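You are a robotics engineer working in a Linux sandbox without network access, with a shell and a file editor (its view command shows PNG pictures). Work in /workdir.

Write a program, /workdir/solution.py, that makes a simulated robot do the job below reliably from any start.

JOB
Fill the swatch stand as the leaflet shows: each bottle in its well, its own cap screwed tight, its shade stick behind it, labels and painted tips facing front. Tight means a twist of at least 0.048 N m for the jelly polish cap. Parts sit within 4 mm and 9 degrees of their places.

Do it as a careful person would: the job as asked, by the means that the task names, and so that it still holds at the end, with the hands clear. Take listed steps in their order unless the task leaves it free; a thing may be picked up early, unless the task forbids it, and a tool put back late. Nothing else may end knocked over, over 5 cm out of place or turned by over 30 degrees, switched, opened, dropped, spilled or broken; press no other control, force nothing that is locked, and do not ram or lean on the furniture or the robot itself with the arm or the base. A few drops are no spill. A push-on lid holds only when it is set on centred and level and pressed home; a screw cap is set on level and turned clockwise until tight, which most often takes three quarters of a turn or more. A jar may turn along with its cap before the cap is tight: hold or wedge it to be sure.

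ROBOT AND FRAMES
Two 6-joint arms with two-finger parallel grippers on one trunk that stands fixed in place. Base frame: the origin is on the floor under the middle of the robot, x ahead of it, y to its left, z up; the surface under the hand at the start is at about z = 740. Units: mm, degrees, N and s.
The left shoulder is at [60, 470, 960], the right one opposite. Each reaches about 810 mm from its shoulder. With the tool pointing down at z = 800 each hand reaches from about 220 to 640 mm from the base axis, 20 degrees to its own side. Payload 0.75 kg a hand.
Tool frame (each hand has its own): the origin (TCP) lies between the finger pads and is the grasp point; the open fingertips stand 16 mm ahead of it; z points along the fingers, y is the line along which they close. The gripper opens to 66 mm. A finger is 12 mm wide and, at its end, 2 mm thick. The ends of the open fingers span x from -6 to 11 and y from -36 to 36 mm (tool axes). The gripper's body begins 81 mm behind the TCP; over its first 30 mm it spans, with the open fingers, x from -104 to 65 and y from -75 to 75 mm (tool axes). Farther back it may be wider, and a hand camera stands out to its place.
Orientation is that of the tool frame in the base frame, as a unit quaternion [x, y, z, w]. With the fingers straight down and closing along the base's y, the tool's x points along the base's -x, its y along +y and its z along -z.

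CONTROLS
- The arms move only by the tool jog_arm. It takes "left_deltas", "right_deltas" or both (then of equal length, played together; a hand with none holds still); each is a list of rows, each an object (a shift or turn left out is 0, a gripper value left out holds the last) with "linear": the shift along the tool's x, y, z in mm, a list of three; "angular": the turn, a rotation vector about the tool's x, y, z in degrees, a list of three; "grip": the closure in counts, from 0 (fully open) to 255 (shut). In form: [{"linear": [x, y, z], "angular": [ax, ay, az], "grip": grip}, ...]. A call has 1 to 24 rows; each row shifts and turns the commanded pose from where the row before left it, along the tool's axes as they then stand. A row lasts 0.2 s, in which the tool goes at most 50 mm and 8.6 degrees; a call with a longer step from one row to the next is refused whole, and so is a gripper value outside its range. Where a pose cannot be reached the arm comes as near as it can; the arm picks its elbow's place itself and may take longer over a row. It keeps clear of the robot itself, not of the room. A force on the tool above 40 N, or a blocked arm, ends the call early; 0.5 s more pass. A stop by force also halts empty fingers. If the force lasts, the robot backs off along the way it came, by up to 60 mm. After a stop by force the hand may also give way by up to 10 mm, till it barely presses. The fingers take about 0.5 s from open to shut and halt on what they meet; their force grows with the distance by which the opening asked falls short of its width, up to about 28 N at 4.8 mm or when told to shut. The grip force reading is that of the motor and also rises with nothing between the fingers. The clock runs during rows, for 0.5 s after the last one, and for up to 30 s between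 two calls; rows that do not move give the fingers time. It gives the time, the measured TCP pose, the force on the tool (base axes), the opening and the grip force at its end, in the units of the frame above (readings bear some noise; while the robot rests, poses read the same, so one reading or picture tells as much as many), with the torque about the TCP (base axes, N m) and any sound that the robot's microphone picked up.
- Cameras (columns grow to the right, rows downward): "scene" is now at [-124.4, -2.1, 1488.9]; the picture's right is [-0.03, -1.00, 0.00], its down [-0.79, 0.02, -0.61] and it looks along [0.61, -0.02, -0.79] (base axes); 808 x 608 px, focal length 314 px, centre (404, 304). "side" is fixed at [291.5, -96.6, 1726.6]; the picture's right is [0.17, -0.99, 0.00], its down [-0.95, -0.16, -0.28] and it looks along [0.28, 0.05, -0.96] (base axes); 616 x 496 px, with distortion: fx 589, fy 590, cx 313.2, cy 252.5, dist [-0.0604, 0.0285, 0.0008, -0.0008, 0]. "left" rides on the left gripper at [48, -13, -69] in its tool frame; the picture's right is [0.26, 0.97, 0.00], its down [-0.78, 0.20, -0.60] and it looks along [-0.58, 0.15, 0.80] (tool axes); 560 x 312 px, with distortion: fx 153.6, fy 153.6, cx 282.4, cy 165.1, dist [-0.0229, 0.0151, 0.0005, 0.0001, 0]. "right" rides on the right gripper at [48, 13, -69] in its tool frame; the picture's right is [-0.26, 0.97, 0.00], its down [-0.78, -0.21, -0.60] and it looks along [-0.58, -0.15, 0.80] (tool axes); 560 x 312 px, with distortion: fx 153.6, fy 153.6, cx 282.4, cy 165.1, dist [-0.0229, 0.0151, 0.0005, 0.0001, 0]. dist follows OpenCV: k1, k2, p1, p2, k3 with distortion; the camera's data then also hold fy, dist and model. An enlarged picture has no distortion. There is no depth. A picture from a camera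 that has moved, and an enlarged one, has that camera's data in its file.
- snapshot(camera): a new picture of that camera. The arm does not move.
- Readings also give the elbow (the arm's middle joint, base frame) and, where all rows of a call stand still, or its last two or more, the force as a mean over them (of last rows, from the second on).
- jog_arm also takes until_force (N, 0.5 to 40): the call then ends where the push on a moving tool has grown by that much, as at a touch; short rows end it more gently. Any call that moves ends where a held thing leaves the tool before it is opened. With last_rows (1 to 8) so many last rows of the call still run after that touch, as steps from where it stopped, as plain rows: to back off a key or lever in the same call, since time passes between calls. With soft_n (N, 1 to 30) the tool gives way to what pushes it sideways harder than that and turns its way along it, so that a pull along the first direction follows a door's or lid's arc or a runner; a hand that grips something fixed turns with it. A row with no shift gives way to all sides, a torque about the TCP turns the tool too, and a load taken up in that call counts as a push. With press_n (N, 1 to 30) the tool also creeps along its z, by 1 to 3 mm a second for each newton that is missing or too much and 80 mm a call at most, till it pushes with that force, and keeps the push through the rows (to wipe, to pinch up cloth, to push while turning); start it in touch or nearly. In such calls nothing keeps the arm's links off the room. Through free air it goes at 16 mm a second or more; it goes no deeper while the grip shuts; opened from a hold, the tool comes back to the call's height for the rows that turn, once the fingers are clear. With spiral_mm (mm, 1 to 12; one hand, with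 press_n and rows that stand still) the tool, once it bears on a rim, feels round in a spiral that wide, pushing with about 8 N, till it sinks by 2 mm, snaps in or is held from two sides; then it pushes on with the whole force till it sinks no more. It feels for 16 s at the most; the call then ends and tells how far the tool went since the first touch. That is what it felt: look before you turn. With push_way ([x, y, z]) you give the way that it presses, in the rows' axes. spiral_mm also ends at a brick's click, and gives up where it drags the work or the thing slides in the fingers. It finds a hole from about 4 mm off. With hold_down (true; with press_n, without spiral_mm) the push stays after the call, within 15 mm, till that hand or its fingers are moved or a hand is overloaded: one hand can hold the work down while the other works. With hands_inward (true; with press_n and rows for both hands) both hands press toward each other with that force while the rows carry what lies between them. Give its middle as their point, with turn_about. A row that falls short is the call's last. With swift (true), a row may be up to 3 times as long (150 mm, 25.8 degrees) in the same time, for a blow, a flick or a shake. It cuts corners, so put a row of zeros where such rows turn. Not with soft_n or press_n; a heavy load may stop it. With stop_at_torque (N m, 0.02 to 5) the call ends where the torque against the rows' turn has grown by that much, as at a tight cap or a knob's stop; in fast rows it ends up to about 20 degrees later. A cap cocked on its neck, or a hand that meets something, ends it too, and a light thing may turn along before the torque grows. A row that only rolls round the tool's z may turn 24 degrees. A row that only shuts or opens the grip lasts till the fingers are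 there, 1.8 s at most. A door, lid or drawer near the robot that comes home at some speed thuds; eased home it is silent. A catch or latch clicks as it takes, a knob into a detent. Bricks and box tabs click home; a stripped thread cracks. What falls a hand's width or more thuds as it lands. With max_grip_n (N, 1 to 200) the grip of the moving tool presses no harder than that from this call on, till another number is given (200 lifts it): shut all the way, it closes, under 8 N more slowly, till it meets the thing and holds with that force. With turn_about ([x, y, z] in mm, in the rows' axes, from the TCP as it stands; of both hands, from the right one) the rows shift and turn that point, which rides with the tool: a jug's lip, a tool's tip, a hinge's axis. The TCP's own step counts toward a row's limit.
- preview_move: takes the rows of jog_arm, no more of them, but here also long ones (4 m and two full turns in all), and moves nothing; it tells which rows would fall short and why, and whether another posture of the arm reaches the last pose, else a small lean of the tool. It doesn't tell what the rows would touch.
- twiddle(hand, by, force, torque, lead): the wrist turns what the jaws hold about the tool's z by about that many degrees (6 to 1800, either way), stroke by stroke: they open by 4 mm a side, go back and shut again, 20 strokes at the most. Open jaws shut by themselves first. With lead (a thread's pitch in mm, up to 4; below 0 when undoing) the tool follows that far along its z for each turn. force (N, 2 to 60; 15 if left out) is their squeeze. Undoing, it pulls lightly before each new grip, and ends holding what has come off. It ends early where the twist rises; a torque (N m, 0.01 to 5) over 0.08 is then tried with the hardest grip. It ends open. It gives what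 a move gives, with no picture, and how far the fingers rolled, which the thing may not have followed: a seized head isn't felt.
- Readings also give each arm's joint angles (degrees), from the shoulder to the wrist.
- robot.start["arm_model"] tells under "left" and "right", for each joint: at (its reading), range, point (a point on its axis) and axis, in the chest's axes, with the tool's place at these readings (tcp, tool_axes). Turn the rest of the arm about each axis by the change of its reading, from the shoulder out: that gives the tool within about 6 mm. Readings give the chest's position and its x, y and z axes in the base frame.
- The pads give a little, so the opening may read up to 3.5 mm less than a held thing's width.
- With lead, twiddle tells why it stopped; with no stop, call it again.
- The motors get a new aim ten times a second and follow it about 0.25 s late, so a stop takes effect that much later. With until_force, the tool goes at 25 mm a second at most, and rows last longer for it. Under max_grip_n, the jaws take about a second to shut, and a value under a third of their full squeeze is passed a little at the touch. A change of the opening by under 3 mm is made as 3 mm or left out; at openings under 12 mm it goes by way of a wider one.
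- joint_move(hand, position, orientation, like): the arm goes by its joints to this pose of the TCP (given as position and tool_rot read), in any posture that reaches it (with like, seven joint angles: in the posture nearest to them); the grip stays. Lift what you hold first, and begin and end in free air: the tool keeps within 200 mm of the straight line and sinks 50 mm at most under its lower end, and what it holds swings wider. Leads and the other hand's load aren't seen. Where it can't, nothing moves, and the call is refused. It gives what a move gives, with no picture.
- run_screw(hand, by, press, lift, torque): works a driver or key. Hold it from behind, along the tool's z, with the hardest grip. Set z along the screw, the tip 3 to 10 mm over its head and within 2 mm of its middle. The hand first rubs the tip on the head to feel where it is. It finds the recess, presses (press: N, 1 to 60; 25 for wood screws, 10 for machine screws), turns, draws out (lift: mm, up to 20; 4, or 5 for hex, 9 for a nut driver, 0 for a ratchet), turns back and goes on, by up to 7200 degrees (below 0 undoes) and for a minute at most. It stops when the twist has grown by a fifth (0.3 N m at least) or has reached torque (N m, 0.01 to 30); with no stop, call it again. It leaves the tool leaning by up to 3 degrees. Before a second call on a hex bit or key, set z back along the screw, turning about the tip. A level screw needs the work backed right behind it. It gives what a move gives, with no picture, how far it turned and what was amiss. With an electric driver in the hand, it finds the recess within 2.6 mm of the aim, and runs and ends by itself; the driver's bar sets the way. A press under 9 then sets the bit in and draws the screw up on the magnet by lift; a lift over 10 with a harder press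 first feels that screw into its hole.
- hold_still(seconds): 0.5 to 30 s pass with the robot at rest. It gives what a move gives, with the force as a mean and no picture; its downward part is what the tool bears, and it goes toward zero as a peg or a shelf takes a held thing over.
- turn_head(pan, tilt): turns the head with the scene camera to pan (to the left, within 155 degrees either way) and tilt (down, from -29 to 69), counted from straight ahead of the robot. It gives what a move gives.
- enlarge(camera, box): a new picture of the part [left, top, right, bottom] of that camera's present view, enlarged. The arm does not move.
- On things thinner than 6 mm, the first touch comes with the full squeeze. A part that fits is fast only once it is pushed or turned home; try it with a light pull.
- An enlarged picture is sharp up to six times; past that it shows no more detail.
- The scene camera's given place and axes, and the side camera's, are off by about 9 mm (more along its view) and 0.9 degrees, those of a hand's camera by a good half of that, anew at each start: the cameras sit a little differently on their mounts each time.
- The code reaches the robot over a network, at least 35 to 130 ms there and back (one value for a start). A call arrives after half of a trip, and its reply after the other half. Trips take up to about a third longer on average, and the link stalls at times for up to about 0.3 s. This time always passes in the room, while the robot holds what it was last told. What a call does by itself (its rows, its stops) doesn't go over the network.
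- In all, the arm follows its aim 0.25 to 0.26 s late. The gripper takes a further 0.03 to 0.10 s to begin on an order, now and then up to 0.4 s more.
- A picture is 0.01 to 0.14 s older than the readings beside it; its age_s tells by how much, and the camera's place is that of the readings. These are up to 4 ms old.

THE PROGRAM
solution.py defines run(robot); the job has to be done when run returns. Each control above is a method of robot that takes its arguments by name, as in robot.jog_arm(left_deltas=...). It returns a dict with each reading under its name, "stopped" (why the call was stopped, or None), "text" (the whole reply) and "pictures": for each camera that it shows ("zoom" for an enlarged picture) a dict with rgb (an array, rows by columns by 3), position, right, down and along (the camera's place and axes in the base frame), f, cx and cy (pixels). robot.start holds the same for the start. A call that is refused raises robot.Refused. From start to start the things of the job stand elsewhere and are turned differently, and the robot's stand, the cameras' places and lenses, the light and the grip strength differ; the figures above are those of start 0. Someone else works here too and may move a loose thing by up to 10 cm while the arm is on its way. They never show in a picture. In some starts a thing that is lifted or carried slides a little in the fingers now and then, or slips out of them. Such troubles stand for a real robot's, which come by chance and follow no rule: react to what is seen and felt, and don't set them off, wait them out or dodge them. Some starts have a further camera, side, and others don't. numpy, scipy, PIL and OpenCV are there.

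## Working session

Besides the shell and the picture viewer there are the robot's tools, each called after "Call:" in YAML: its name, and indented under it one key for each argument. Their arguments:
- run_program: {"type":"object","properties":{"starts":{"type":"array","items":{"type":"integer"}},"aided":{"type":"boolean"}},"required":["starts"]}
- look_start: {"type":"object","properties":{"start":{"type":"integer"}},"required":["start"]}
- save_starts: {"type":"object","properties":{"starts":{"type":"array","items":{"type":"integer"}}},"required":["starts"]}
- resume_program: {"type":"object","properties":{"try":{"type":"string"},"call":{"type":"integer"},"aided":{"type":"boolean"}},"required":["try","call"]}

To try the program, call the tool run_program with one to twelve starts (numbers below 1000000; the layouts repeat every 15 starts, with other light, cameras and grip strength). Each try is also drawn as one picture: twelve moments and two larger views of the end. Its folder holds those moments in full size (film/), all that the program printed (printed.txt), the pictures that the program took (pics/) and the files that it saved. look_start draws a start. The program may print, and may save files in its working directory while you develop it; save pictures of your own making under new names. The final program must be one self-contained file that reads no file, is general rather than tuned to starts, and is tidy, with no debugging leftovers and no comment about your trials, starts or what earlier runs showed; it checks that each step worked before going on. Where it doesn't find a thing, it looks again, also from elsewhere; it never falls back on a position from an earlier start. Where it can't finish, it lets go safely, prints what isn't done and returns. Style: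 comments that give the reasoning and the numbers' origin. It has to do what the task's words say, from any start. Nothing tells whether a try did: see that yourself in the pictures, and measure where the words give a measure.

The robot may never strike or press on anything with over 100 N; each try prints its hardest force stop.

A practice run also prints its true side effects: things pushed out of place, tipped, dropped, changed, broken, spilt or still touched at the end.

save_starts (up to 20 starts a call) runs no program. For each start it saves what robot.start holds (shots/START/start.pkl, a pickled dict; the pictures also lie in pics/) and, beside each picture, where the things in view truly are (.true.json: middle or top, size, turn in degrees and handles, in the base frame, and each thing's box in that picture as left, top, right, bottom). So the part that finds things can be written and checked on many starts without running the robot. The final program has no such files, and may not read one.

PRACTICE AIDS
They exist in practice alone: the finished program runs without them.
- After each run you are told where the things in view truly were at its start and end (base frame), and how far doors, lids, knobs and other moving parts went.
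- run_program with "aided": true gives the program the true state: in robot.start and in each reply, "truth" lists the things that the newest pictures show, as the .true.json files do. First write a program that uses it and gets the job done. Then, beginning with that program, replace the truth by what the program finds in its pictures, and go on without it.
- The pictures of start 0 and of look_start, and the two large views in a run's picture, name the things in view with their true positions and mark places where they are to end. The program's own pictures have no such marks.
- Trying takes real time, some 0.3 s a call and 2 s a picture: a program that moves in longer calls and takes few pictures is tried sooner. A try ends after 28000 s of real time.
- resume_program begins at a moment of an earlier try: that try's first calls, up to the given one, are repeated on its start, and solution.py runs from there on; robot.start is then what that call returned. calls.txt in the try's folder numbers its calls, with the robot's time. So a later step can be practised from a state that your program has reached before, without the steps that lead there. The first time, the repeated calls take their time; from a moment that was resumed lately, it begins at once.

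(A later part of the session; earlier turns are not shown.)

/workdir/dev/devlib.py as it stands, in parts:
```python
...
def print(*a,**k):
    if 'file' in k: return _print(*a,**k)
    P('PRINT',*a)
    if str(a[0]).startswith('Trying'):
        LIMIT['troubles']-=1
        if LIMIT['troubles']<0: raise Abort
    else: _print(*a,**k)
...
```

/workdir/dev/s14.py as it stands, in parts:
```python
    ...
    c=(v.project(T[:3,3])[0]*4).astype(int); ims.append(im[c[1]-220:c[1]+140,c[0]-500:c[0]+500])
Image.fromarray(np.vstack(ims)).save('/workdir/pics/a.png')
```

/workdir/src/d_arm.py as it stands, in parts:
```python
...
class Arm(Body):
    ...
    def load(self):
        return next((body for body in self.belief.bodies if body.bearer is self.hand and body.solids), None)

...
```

```bash
cd /workdir; cat dev/devlib.py; cat dev/x9.py dev/x11.py; ls shots | head -40; cat shots/0/pics/*scene.true.json | head -c 3500
```

```text
# ---------------- development aids ----------------
import pickle,time,traceback,functools,os
np.set_printoptions(precision=1,suppress=True,linewidth=200)
LOG=open('out.txt','w'); NPIC=[0]; T0=time.time(); R=[None]; FITS=[]; JOB=[None]
LIMIT=dict(troubles=8,real=7500)
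NUDGES=[]
class Abort(BaseException): pass
def P(*a):
    if NUDGES: print('   nudge',*NUDGES,file=LOG); NUDGES.clear()
    print(*[('%.2f'%x if isinstance(x,(float,np.floating)) else x) for x in a],file=LOG,flush=True)
_print=print
def print(*a,**k):
    if 'file' in k: return _print(*a,**k)
    P('PRINT',*a)
    if str(a[0]).startswith('Trying'):
        LIMIT['troubles']-=1
        if LIMIT['troubles']<0: raise Abort
    else: _print(*a,**k)
def draw(im,view,pts,col):
    for u in view.project(pts)[0]:
        if np.all(abs(u)<5000): cv2.circle(im,tuple(np.round(u*16).astype(int)),8,col,-1,cv2.LINE_AA,4)
def lean(T): return np.r_[T[:3,3],T[:2,2]/RAD,yaw_of(T)] if T[2,2]>.9 else np.r_[T[:3,3],T[:3,2]*100,T[2,0]*100]
def save(w,view,tag,parts=(),kit=True):
    im=(255*(view.image.clip(0,255)/255)**.7).astype(np.uint8)
    if kit:
        sc=w.screens(view)
        for b in w.kit.landmarks: draw(im,view,b.marks(view,sc)[::2,0],(255,255,0))
    for p in parts:
        if p.bearer: draw(im,view,p.marks(view,w.screens(view,p))[:,0],(255,0,0) if p.shade==5 else (0,255,0))
    if view.camera is not w.eye: im=np.ascontiguousarray(im[::-1,::-1])
    cv2.putText(im,f'{NPIC[0]} {tag}',(4,16),0,.5,(255,0,0),2)
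    cv2.imwrite(f'v{NPIC[0]:03d}.jpg',im[...,::-1],[cv2.IMWRITE_JPEG_QUALITY,93])
    pickle.dump(dict(picture=view.picture,camera=view.camera.name,tag=tag,state=getattr(view,'before',None) or state(w),truth=R[0].truth),open(f'v{NPIC[0]:03d}.pkl','wb'))
    NPIC[0]+=1; return NPIC[0]-1
class Proxy:
    def __init__(s,robot,calls=0): s._r=robot; s.calls=calls; s.start=robot.start; s.Refused=robot.Refused; s.truth=None; s.clock=0; s.pics=0
    def __getattr__(s,k):
        def f(**kw):
            if time.time()-T0>LIMIT['real'] or os.path.exists('/workdir/STOP'): raise Abort
            r=getattr(s._r,k)(**kw); s.calls+=1; s.pics+=k in('enlarge','snapshot')
            if r.get('truth') and k in('enlarge','snapshot'): s.truth=r['truth']
            if 'left_position' in r: s.last=r
            s.clock=r.get('clock',s.clock)
            snd=[l for l in r.get('text','').split('\n') if 'sound' in l or 'heard' in l or 'short' in l]
            if r.get('stopped') or snd: P('   !!',s.calls,k,r.get('stopped'),snd,r.get('left_joint angles'),r.get('right_joint angles'))
            return r
        return f
def things(t):
    if isinstance(t,dict): t=t.get('things',None) or [x for v in t.values() if isinstance(v,(list,dict)) for x in things(v)]
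    return t or []
def true_thing(p):
    c=[t for t in things(R[0].truth) if p.name.split()[0] in t['name']]
    if not c or not p.bearer: return None,None
    m=apply(p.pose,{'b':20,'c':4.3,'s':50}[p.name[0]]*Z)+ORIGIN
    t=min(c,key=lambda t:np.linalg.norm(np.array(t['centre'])-m)); return t,np.array(t['centre'])-m
def truth_of(w,p):
    t,e=true_thing(p)
    return 'TRUE-est %s y%s t%s'%(e,t.get('yaw'),t.get('tilt')) if t else ''
try: K=int(os.getcwd().split('start')[-1].split('_')[0])
except Exception: K=0
ORIGIN=np.array([583.5 if K%15 in(3,12,13,14) else 533.5,-98 if K%15==11 else -48,772])
def state(w):
    B=w.belief.bodies; idx=lambda b:None if b is None else -1 if b is w.belief else B.index(b)
    return dict(calls=R[0].calls,doubt=w.belief.doubt.copy(),bodies=[(idx(b.bearer),b.place) for b in B],
        extra=[{k:v for k,v in b.__dict__.items() if k in('joints','ways','surplus','aim','reading','opening','grey','final_grip','torque','mode')} for b in B],
        clutter=[c.corners for c in w.clutter],tight=[B.index(c) for c in JOB[0].finished] if JOB[0] else [])
def put_state(w,d):
    B=w.belief.bodies; w.clutter=[Solid(c,spacing=6) for c in d['clutter']]
    for b,x in zip(B,d['extra']): b.__dict__.update(x)
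    w.belief.restore((d['doubt'],[(None if i is None else w.belief if i<0 else B[i],p) for i,p in d['bodies']]))
    if JOB[0]: JOB[0].finished={B[i] for i in d['tight']}
def wrap(cls,name):
    def deco(f):
        g=getattr(cls,name); setattr(cls,name,lambda *a,**k:f(g,*a,**k))
    return deco
@wrap(Job,'__init__')
def _(g,j,*a): g(j,*a); JOB[0]=j
@wrap(World,'fit')
def _(g,w,*a):
    r=g(w,*a); FITS.append('%.2f'%r); return r
@wrap(World,'locate')
def _(g,w,v):
    v.before=state(w); return g(w,v)
def shares(w,v): return ''.join('%d'%min(9,v.shares[b]*10) if b in v.shares else '.' for b in w.kit.landmarks)
@wrap(World,'hand_view')
def _(g,w,arm,*a):
    T=arm.tool; v=g(w,arm,*a); w.lastviews=getattr(w,'lastviews',[])+[v]; v.twist=twist_between(T,arm.tool); FITS.clear()
    if a and not getattr(w,'inwatch',0): P('  glance',save(w,v,'glance',a),shares(w,v),'%.1f'%np.linalg.norm(v.twist[3:]))
    if not a: P('  cal',save(w,v,'cal'),shares(w,v),v.twist,'bias',arm.place,'base',lean(inverse(arm.base.pose)),'stand',lean(w.kit.stand.pose)[[0,1,5]])
    return v
def seen(g,w,p,tag,*a):
    T=p.pose; w.lastviews=[]; w.inwatch=1
    try: return g(w,*a)
    finally:
        w.inwatch=0
        P('  %s'%tag,*[save(w,v,tag+' '+p.name,[p]) for v in w.lastviews],'#%d'%R[0].calls,*['%s %.1f'%(shares(w,v),np.linalg.norm(v.twist[3:])) for v in w.lastviews],'/'.join(FITS),*(('d',twist_between(T,p.pose),'at',lean(p.pose),truth_of(w,p)) if p.bearer else ()))
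@wrap(World,'watch')
def _(g,w,p,*a): return seen(g,w,p,'see',p,*a)
@wrap(World,'watch_load')
def _(g,w,arm,*a): return seen(g,w,arm.load,'held',arm,*a)
@wrap(World,'find')
def _(g,w,parts,views):
    m=g(w,parts,views)
    if views[0].camera is not w.eye: return m
    P('FIND','#%d'%R[0].calls,[save(w,v,'scene',w.parts) for v in views if not hasattr(v,'saved') and not setattr(v,'saved',1)],' '.join('%s%s:%s'%(p.name[0],p.shade+1,'-' if not p.bearer else '%.0f'%(10*m[p]-.5)+('' if any(p.is_at(s) for s in p.seat_poses) else str(lean(p.pose).round().astype(int)))) for p in parts),'blocks',*[lean(b.pose)[[0,1,5]] for b in w.kit.landmarks]); return m
@wrap(World,'calibrate_camera')
def _(g,w,arm):
    T=arm.camera.place; r=g(w,arm); P('mount',arm.name,r,twist_between(T,arm.camera.place)); return r
_next=next_step
def next_step(w,p,*a):
    t=time.process_time(); r=_next(w,p,*a); arm,T,g,fin=r; tool=T@g[0]
    P(' plan',arm.name,'tilt %.0f'%(math.acos(-tool[2,2])/RAD),'res %.0f elbow %.0f'%(arm.reserve(tool),arm.joints_for(tool)[2]),lean(T).round(),'final' if fin else '','cpu %.1f'%(time.process_time()-t)); return r
def checkpoint(j):
    pickle.dump(dict(state(j.world),pics={c:{**x,'rgb':x['rgb'][:,:,:1]*0} for c,x in R[0].start['pictures'].items()},start={k:v for k,v in R[0].start.items() if k.startswith(('left','right'))}),open(f'ck{R[0].calls}.pkl','wb'))
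def step(name):
    @wrap(Job,name)
    def _(g,j,*a,**k):
        checkpoint(j)
        P(name.upper(),*[x.name for x in a if isinstance(x,Part)],k or '','#%d clock %.0f real %.0f cpu %.0f'%(R[0].calls,R[0].clock,time.time()-T0,time.process_time()),'stand',lean(j.kit.stand.pose)[[0,1,5]]); return g(j,*a,**k)
for n in('take','put','tighten','recover','look_round','hunt','set_down'): step(n)
@wrap(Job,'lower')
def _(g,j,arm,T,stride=3.):
    g(j,arm,T,stride); P('  lower',twist_between(T,arm.load.pose),'at',arm.load.pose[:3,3])
@wrap(Job,'enter')
def _(g,j,arm,spin,point,mouth,rock):
    j.entry=point,mouth; n=R[0].calls
    try: return g(j,arm,spin,point,mouth,rock)
    finally: P('  ENTERED' ,R[0].calls-n); j.entry=None
RUNS=[]
@wrap(Arm,'run_up')
def _(g,arm,tool,point,away):
    s0=arm.surplus; g(arm,tool,point,away); NUDGES.append('(%.1f %.1f %.0f)'%tuple(twist_between(tool,arm.tool,point)[3:]))
    RUNS.append((arm.side,arm.joints,arm.joints-arm.joints_for(tool),s0,arm.ways)); pickle.dump(RUNS,open('runs.pkl','wb'))
@wrap(Arm,'sink')
def _(g,arm,pt,depth,rock=0):
    g(arm,pt,depth,rock); p=arm.load
    if getattr(JOB[0],'entry',None):
        point,mouth=JOB[0].entry; o=apply(p.pose,point)-np.r_[apply(p.goal,point)[:2],mouth]
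        NUDGES.append('%s(%.1f %.1f %.1f)'%('w' if rock else 'v' if depth>0 else '^',*o))
@wrap(Job,'twist')
def _(g,j,arm):
    r=g(j,arm); P('  twist %.3f'%r,'#%d'%R[0].calls,arm.hand.opening,R[0].last[arm.name+'_grip_force'],apply(arm.tool,PINCH)); return r
@wrap(Job,'plan_strokes')
def _(g,j,cap):
    r=g(j,cap); P(' strokes',r[0].name,'tilt %.0f'%(math.acos(-r[1][2,2])/RAD),r[2],r[3]); return r
@wrap(Arm,'shut')
def _(g,arm,f):
    g(arm,f)
    if f!=TURNING_GRIP: P('  shut',arm.hand.opening,R[0].last[arm.name+'_grip_force'])
_run=run
def run(robot):
    R[0]=Proxy(robot)
    if RESUME:
        d=pickle.load(open('/workdir/runs/'+RESUME,'rb')); robot.start['pictures']=d['pics']; R[0].calls=d['calls']
        @wrap(Job,'begin')
        def _(g,j): put_state(j.world,d)
    try: _run(R[0])
    except Abort: P('ABORT'); _print('ABORT')
    except Exception: P(traceback.format_exc()); _print('CRASH')
    P('END #%d clock %.0f real %.0f cpu %.0f pics %d'%(R[0].calls,R[0].clock,time.time()-T0,time.process_time(),R[0].pics))
@wrap(Job,'land')
def _(g,j,arm,T):
    JOB[0].landing=T; g(j,arm,T); JOB[0].landing=None
    if arm.load.name[0]=='b': j.world.watch_load(arm,True)
@wrap(Arm,'sink')
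def _(g,arm,pt,depth,rock=0):
    g(arm,pt,depth,rock); T=getattr(JOB[0],'landing',None)
    if T is not None: NUDGES.append('L%.1f>%.1f'%(depth,(arm.load.pose-T)[2,3]))
def quick(j):
    j.begin(); P_=j.world.parts
    for s in ((0,2) if K%2 else (4,0)):
        for part in P_[s::6]: j.finish(part)
Job.work=quick
Job.tighten=lambda j,cap: j.finished.add(cap)
def work(self):
    self.begin()
    for part in self.world.parts[:6]: self.finish(part)
Job.work=work
0
1
10
11
12
13
14
2
3
4
5
6
7
8
9
{"time_s": 0.0, "things": [{"name": "jelly polish bottle", "centre": [523.0, 187.0, 768.0], "size": [22.0, 16.0, 40.0], "yaw": -90.0, "tilt": 0, "foot_top_z": [748.0, 788.0], "box": [326, 273, 335, 285]}, {"name": "shade stick", "centre": [616.0, -243.0, 800.0], "size": [11.0, 3.0, 100.0], "yaw": -90.0, "tilt": 2, "foot_top_z": [750.0, 850.0]}, {"name": "jelly polish bottle", "centre": [473.0, 142.0, 768.0], "size": [22.0, 16.0, 40.0], "yaw": -90.0, "tilt": 0, "foot_top_z": [748.0, 788.0], "box": [340, 286, 349, 298]}, {"name": "shade stick", "centre": [616.0, 190.0, 800.0], "size": [11.0, 3.0, 100.0], "yaw": -90.0, "tilt": 2, "foot_top_z": [750.0, 850.0]}, {"name": "jelly polish bottle", "centre": [523.0, 232.0, 768.0], "size": [22.0, 16.0, 40.0], "yaw": -90.0, "tilt": 0, "foot_top_z": [748.0, 788.0], "box": [311, 274, 321, 285]}, {"name": "shade stick", "centre": [616.0, -329.0, 800.0], "size": [11.0, 3.0, 100.0], "yaw": -90.0, "tilt": 2, "foot_top_z": [750.0, 850.0]}, {"name": "jelly polish bottle", "centre": [487.0, 225.0, 768.0], "size": [22.0, 16.0, 40.0], "yaw": -157.0, "tilt": 0, "foot_top_z": [748.0, 788.0], "box": [312, 283, 321, 295]}, {"name": "shade stick", "centre": [616.0, 233.0, 800.0], "size": [11.0, 3.0, 100.0], "yaw": -90.0, "tilt": 2, "foot_top_z": [750.0, 850.0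]}, {"name": "jelly polish bottle", "centre": [523.0, 142.0, 768.0], "size": [22.0, 16.0, 40.0], "yaw": -90.0, "tilt": 0, "foot_top_z": [748.0, 788.0], "box": [342, 275, 350, 285]}, {"name": "shade stick", "centre": [616.0, 147.0, 800.0], "size": [11.0, 3.0, 100.0], "yaw": -90.0, "tilt": 2, "foot_top_z": [750.0, 850.0]}, {"name": "jelly polish bottle", "centre": [473.0, 187.0, 768.0], "size": [22.0, 16.0, 40.0], "yaw": -90.0, "tilt": 0, "foot_top_z": [748.0, 788.0], "box": [324, 286, 334, 298]}, {"name": "shade stick", "centre": [616.0, -286.0, 800.0], "size": [11.0, 3.0, 100.0], "yaw": -90.0, "tilt": 2, "foot_top_z": [750.0, 850.0], "box": [478, 243, 485, 256]}, {"name": "jelly polish cap", "centre": [473.0, -328.0, 782.0], "size": [17.0, 17.0, 59.0], "yaw": -90.0, "tilt": 0, "foot_top_z": [753.0, 812.0], "box": [500, 277, 509, 289]}, {"name": "jelly polish cap", "centre": [523.0, -283.0, 782.0], "size": [17.0, 17.0, 59.0], "yaw": -90.0, "tilt": 0, "foot_top_z": [753.0, 812.0]}, {"name": "jelly polish cap", "centre": [473.0, -238.0, 782.0], "size": [17.0, 17.0, 59.0], "yaw": -90.0, "tilt": 0, "foot_top_z": [753.0, 812.0], "box": [470, 278, 478, 289]}, {"name": "jelly polish cap", "centre": [523.0, -328.0, 782.0], "size": [17.0, 17.0, 59.0], "yaw": -90.0, "tilt": 0, "foot_top_z": [753.0, 812.0], "box": [497, 265, 505, 276]}]}
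```

```bash
cd /workdir/runs; for d in 047_*; do echo "$d $(wc -l < $d/calls.txt) calls, $(ls $d/pics | wc -l) pics: $(cat $d/printed.txt | tr '\n' '|')"; done; head -5 047_start600014/calls.txt | cut -c1-250; ls 047_start600014/pics | head -8; grep -n "scene" 047_start600014/calls.txt | cut -c1-140 | head -30; echo; grep -n "scene" 047_start600003/calls.txt | cut -c1-140 | head -30;  echo; grep -n "scene" 047_start600012/calls.txt | cut -c1-140 | head -30
```

```text
047_start600000 1230 calls, 776 pics: The stand is filled and the caps are tight.|
047_start600001 1197 calls, 770 pics: The stand is filled and the caps are tight.|
047_start600003 1308 calls, 838 pics: Trying again, since the fingers shut to 0 mm on stick 01 Snow, not to 10.|The stand is filled and the caps are tight.|
047_start600004 1189 calls, 762 pics: The stand is filled and the caps are tight.|
047_start600005 1265 calls, 782 pics: The stand is filled and the caps are tight.|
047_start600007 1300 calls, 828 pics: The stand is filled and the caps are tight.|
047_start600008 1198 calls, 782 pics: The stand is filled and the caps are tight.|
047_start600010 1198 calls, 776 pics: The stand is filled and the caps are tight.|
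047_start600011 1168 calls, 756 pics: The stand is filled and the caps are tight.|
047_start600012 1457 calls, 884 pics: Trying again, since stick 01 Snow does not go all the way down.|The stand is filled and the caps are tight.|
047_start600013 1228 calls, 786 pics: The stand is filled and the caps are tight.|
047_start600014 1292 calls, 824 pics: Trying again, since bottle 06 Reef is not where it was thought to be.|The stand is filled and the caps are tight.|
1 2.8 s joint_move
2 5.5 s joint_move
3 6.7 s turn_head
4 6.8 s enlarge
5 13.2 s enlarge
000_left.json
000_left.png
000_right.json
000_right.png
000_scene.json
000_scene.png
000_side.json
000_side.png
```

```bash
cd /workdir/runs; for d in 047_start600014 047_start600003 047_start600012; do echo == $d; python - <<E
import glob,json,os
fs=sorted(glob.glob('$d/pics/*.json'))
out=[]
for f in fs:
    j=json.load(open(f))
    if j.get('position',[0])[0]<0: out.append(os.path.basename(f)[:-5])
print(out)
E
done; cat 047_start600014/pics/010_*.json
```

```text
== 047_start600014
['000_scene', '005_zoom', '006_zoom', '008_zoom', '009_zoom', '010_zoom', '1358_zoom', '1359_zoom', '1360_zoom', '1361_zoom', '367_zoom', '368_zoom', '370_zoom', '371_zoom']
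== 047_start600003
['000_scene', '005_zoom', '006_zoom', '008_zoom', '009_zoom', '010_zoom', '1066_zoom', '1067_zoom', '1068_zoom', '1069_zoom', '1070_zoom', '1071_zoom', '1072_zoom', '1073_zoom', '1074_zoom', '1075_zoom', '1076_zoom', '1077_zoom', '1375_zoom', '1376_zoom', '1377_zoom', '1378_zoom']
== 047_start600012
['000_scene', '005_zoom', '006_zoom', '008_zoom', '009_zoom', '010_zoom', '011_zoom', '013_zoom', '014_zoom', '015_zoom', '016_zoom', '017_zoom', '018_zoom', '019_zoom', '1281_zoom', '1282_zoom', '1284_zoom', '1285_zoom', '1525_zoom', '1526_zoom', '1527_zoom', '1528_zoom']
{"position": [-119.7, -0.0, 1495.3], "right": [-0.001, -1.0, 0.0], "down": [-0.7431, 0.0007, -0.6692], "along": [0.6692, -0.0007, -0.7431], "f": 1600.8, "cx": -57.7, "cy": 405.0, "age_s": 0.042}
```

```bash
cd /workdir; cat > dev/sheet.py <<'E'
import sys,glob,os,cv2,json,numpy as np
d,a,b=sys.argv[1],int(sys.argv[2]),int(sys.argv[3]); W=int(sys.argv[4]) if len(sys.argv)>4 else 3
fs=sorted((int(os.path.basename(f).split('_')[0]),f) for f in glob.glob(f'/workdir/runs/{d}/pics/*.png'))
ims=[]
for n,f in fs:
    if a<=n<=b:
        im=cv2.imread(f); j=json.load(open(f[:-3]+'json'))
        if j['position'][0]>0: im=im[::-1,::-1]
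        s=560/im.shape[1]; im=cv2.resize(im,None,fx=s,fy=s,interpolation=cv2.INTER_AREA)
        c=np.zeros((420,560,3),np.uint8); c[:min(420,im.shape[0])]=im[:420,:560]
        c=(255*(c/255)**.75).astype(np.uint8)
        cv2.putText(c,str(n),(4,18),0,.6,(0,0,255),2); ims.append(c)
while len(ims)%W: ims.append(ims[0]*0)
cv2.imwrite('/workdir/pics/a.png',np.vstack([np.hstack(ims[i:i+W]) for i in range(0,len(ims),W)]))
E
python dev/sheet.py 047_start600014 345 385; ls runs/047_start600014/pics | grep png | grep -E "^3[4-8][0-9]_" | tr '\n' ' '
```

```text
340_zoom.png 342_zoom.png 344_zoom.png 347_zoom.png 349_zoom.png 350_zoom.png 352_zoom.png 353_zoom.png 356_zoom.png 357_zoom.png 361_zoom.png 367_zoom.png 368_zoom.png 370_zoom.png 371_zoom.png 373_zoom.png 375_zoom.png 377_zoom.png 380_zoom.png 383_zoom.png 384_zoom.png 386_zoom.png 387_zoom.png 
```

View /workdir/pics/a.png

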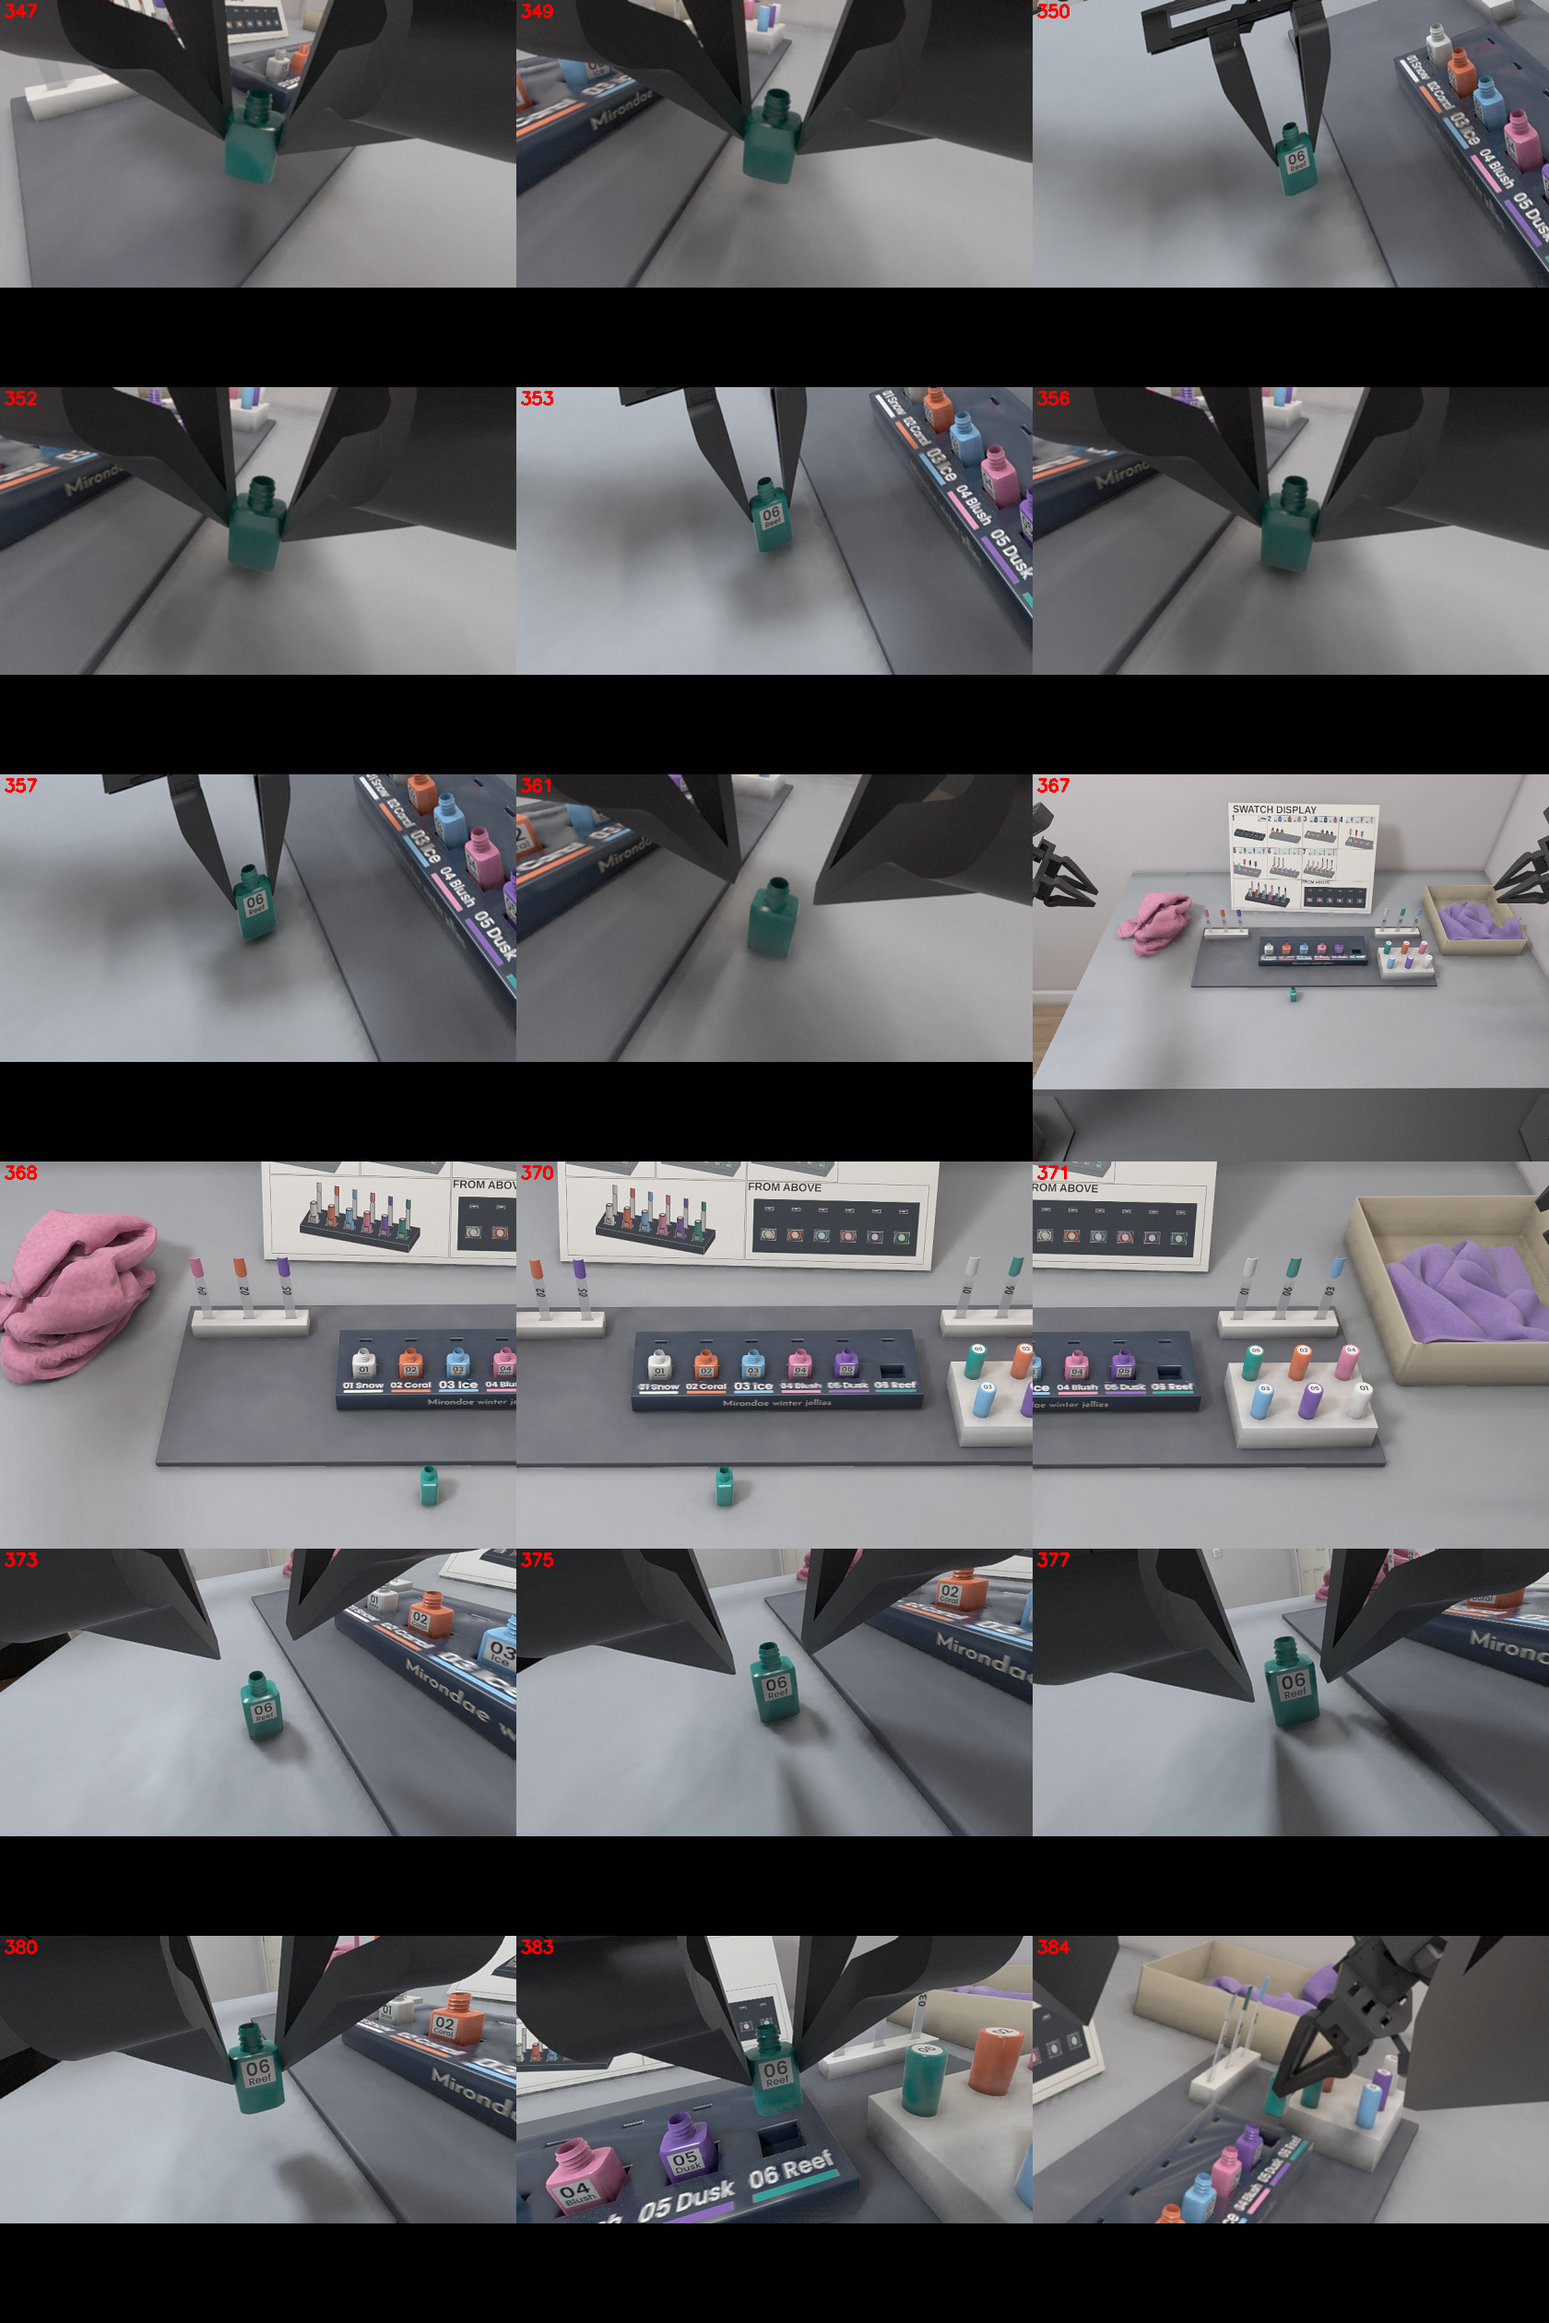

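```bash
cd /workdir; ls runs/047_start600003/pics | grep png | grep -E "^10[3-9][0-9]_" | tr '\n' ' '; python dev/sheet.py 047_start600003 1043 1068
```

```text
1033_zoom.png 1043_zoom.png 1048_zoom.png 1050_zoom.png 1053_zoom.png 1055_zoom.png 1066_zoom.png 1067_zoom.png 1068_zoom.png 1069_zoom.png 1070_zoom.png 1071_zoom.png 1072_zoom.png 1073_zoom.png 1074_zoom.png 1075_zoom.png 1076_zoom.png 1077_zoom.png 1081_zoom.png 1083_zoom.png 1085_zoom.png 1087_zoom.png 1090_zoom.png 1094_zoom.png 1095_zoom.png 1097_zoom.png 1098_zoom.png 
```

View /workdir/pics/a.png

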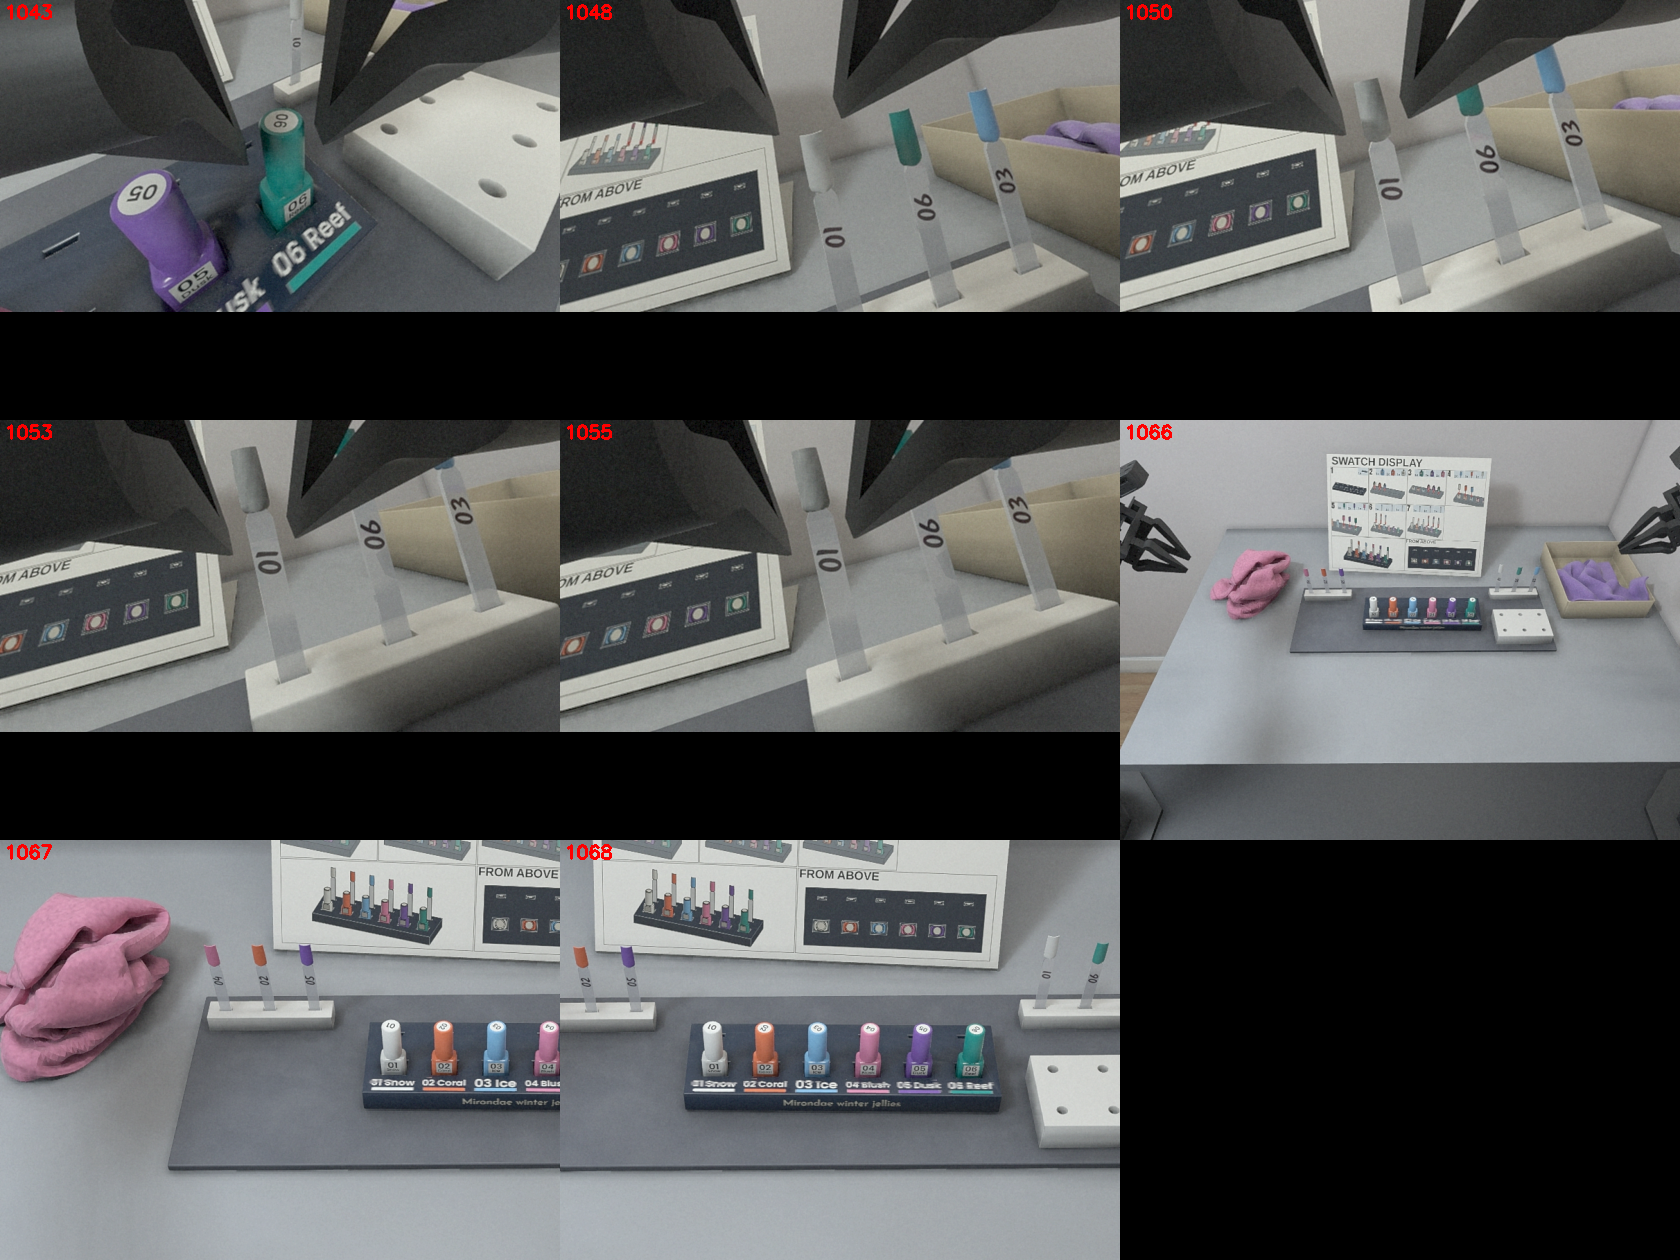

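```bash
cd /workdir; ls runs/047_start600012/pics | grep png | grep -E "^1(2[0-9]|3[0-3])[0-9]_" | tr '\n' ' '; python dev/sheet.py 047_start600012 1255 1305
```

```text
1205_zoom.png 1209_zoom.png 1211_zoom.png 1213_zoom.png 1216_zoom.png 1221_zoom.png 1222_zoom.png 1224_zoom.png 1225_zoom.png 1227_zoom.png 1228_zoom.png 1232_zoom.png 1239_zoom.png 1241_zoom.png 1243_zoom.png 1247_zoom.png 1251_zoom.png 1252_zoom.png 1254_zoom.png 1255_zoom.png 1259_zoom.png 1260_zoom.png 1264_zoom.png 1265_zoom.png 1270_zoom.png 1271_zoom.png 1281_zoom.png 1282_zoom.png 1284_zoom.png 1285_zoom.png 1288_zoom.png 1289_zoom.png 1291_zoom.png 1292_zoom.png 1297_zoom.png 1298_zoom.png 1303_zoom.png 1306_zoom.png 1308_zoom.png 1310_zoom.png 1313_zoom.png 1315_zoom.png 1316_zoom.png 1318_zoom.png 1319_zoom.png 1326_zoom.png 1327_zoom.png 1331_zoom.png 
```

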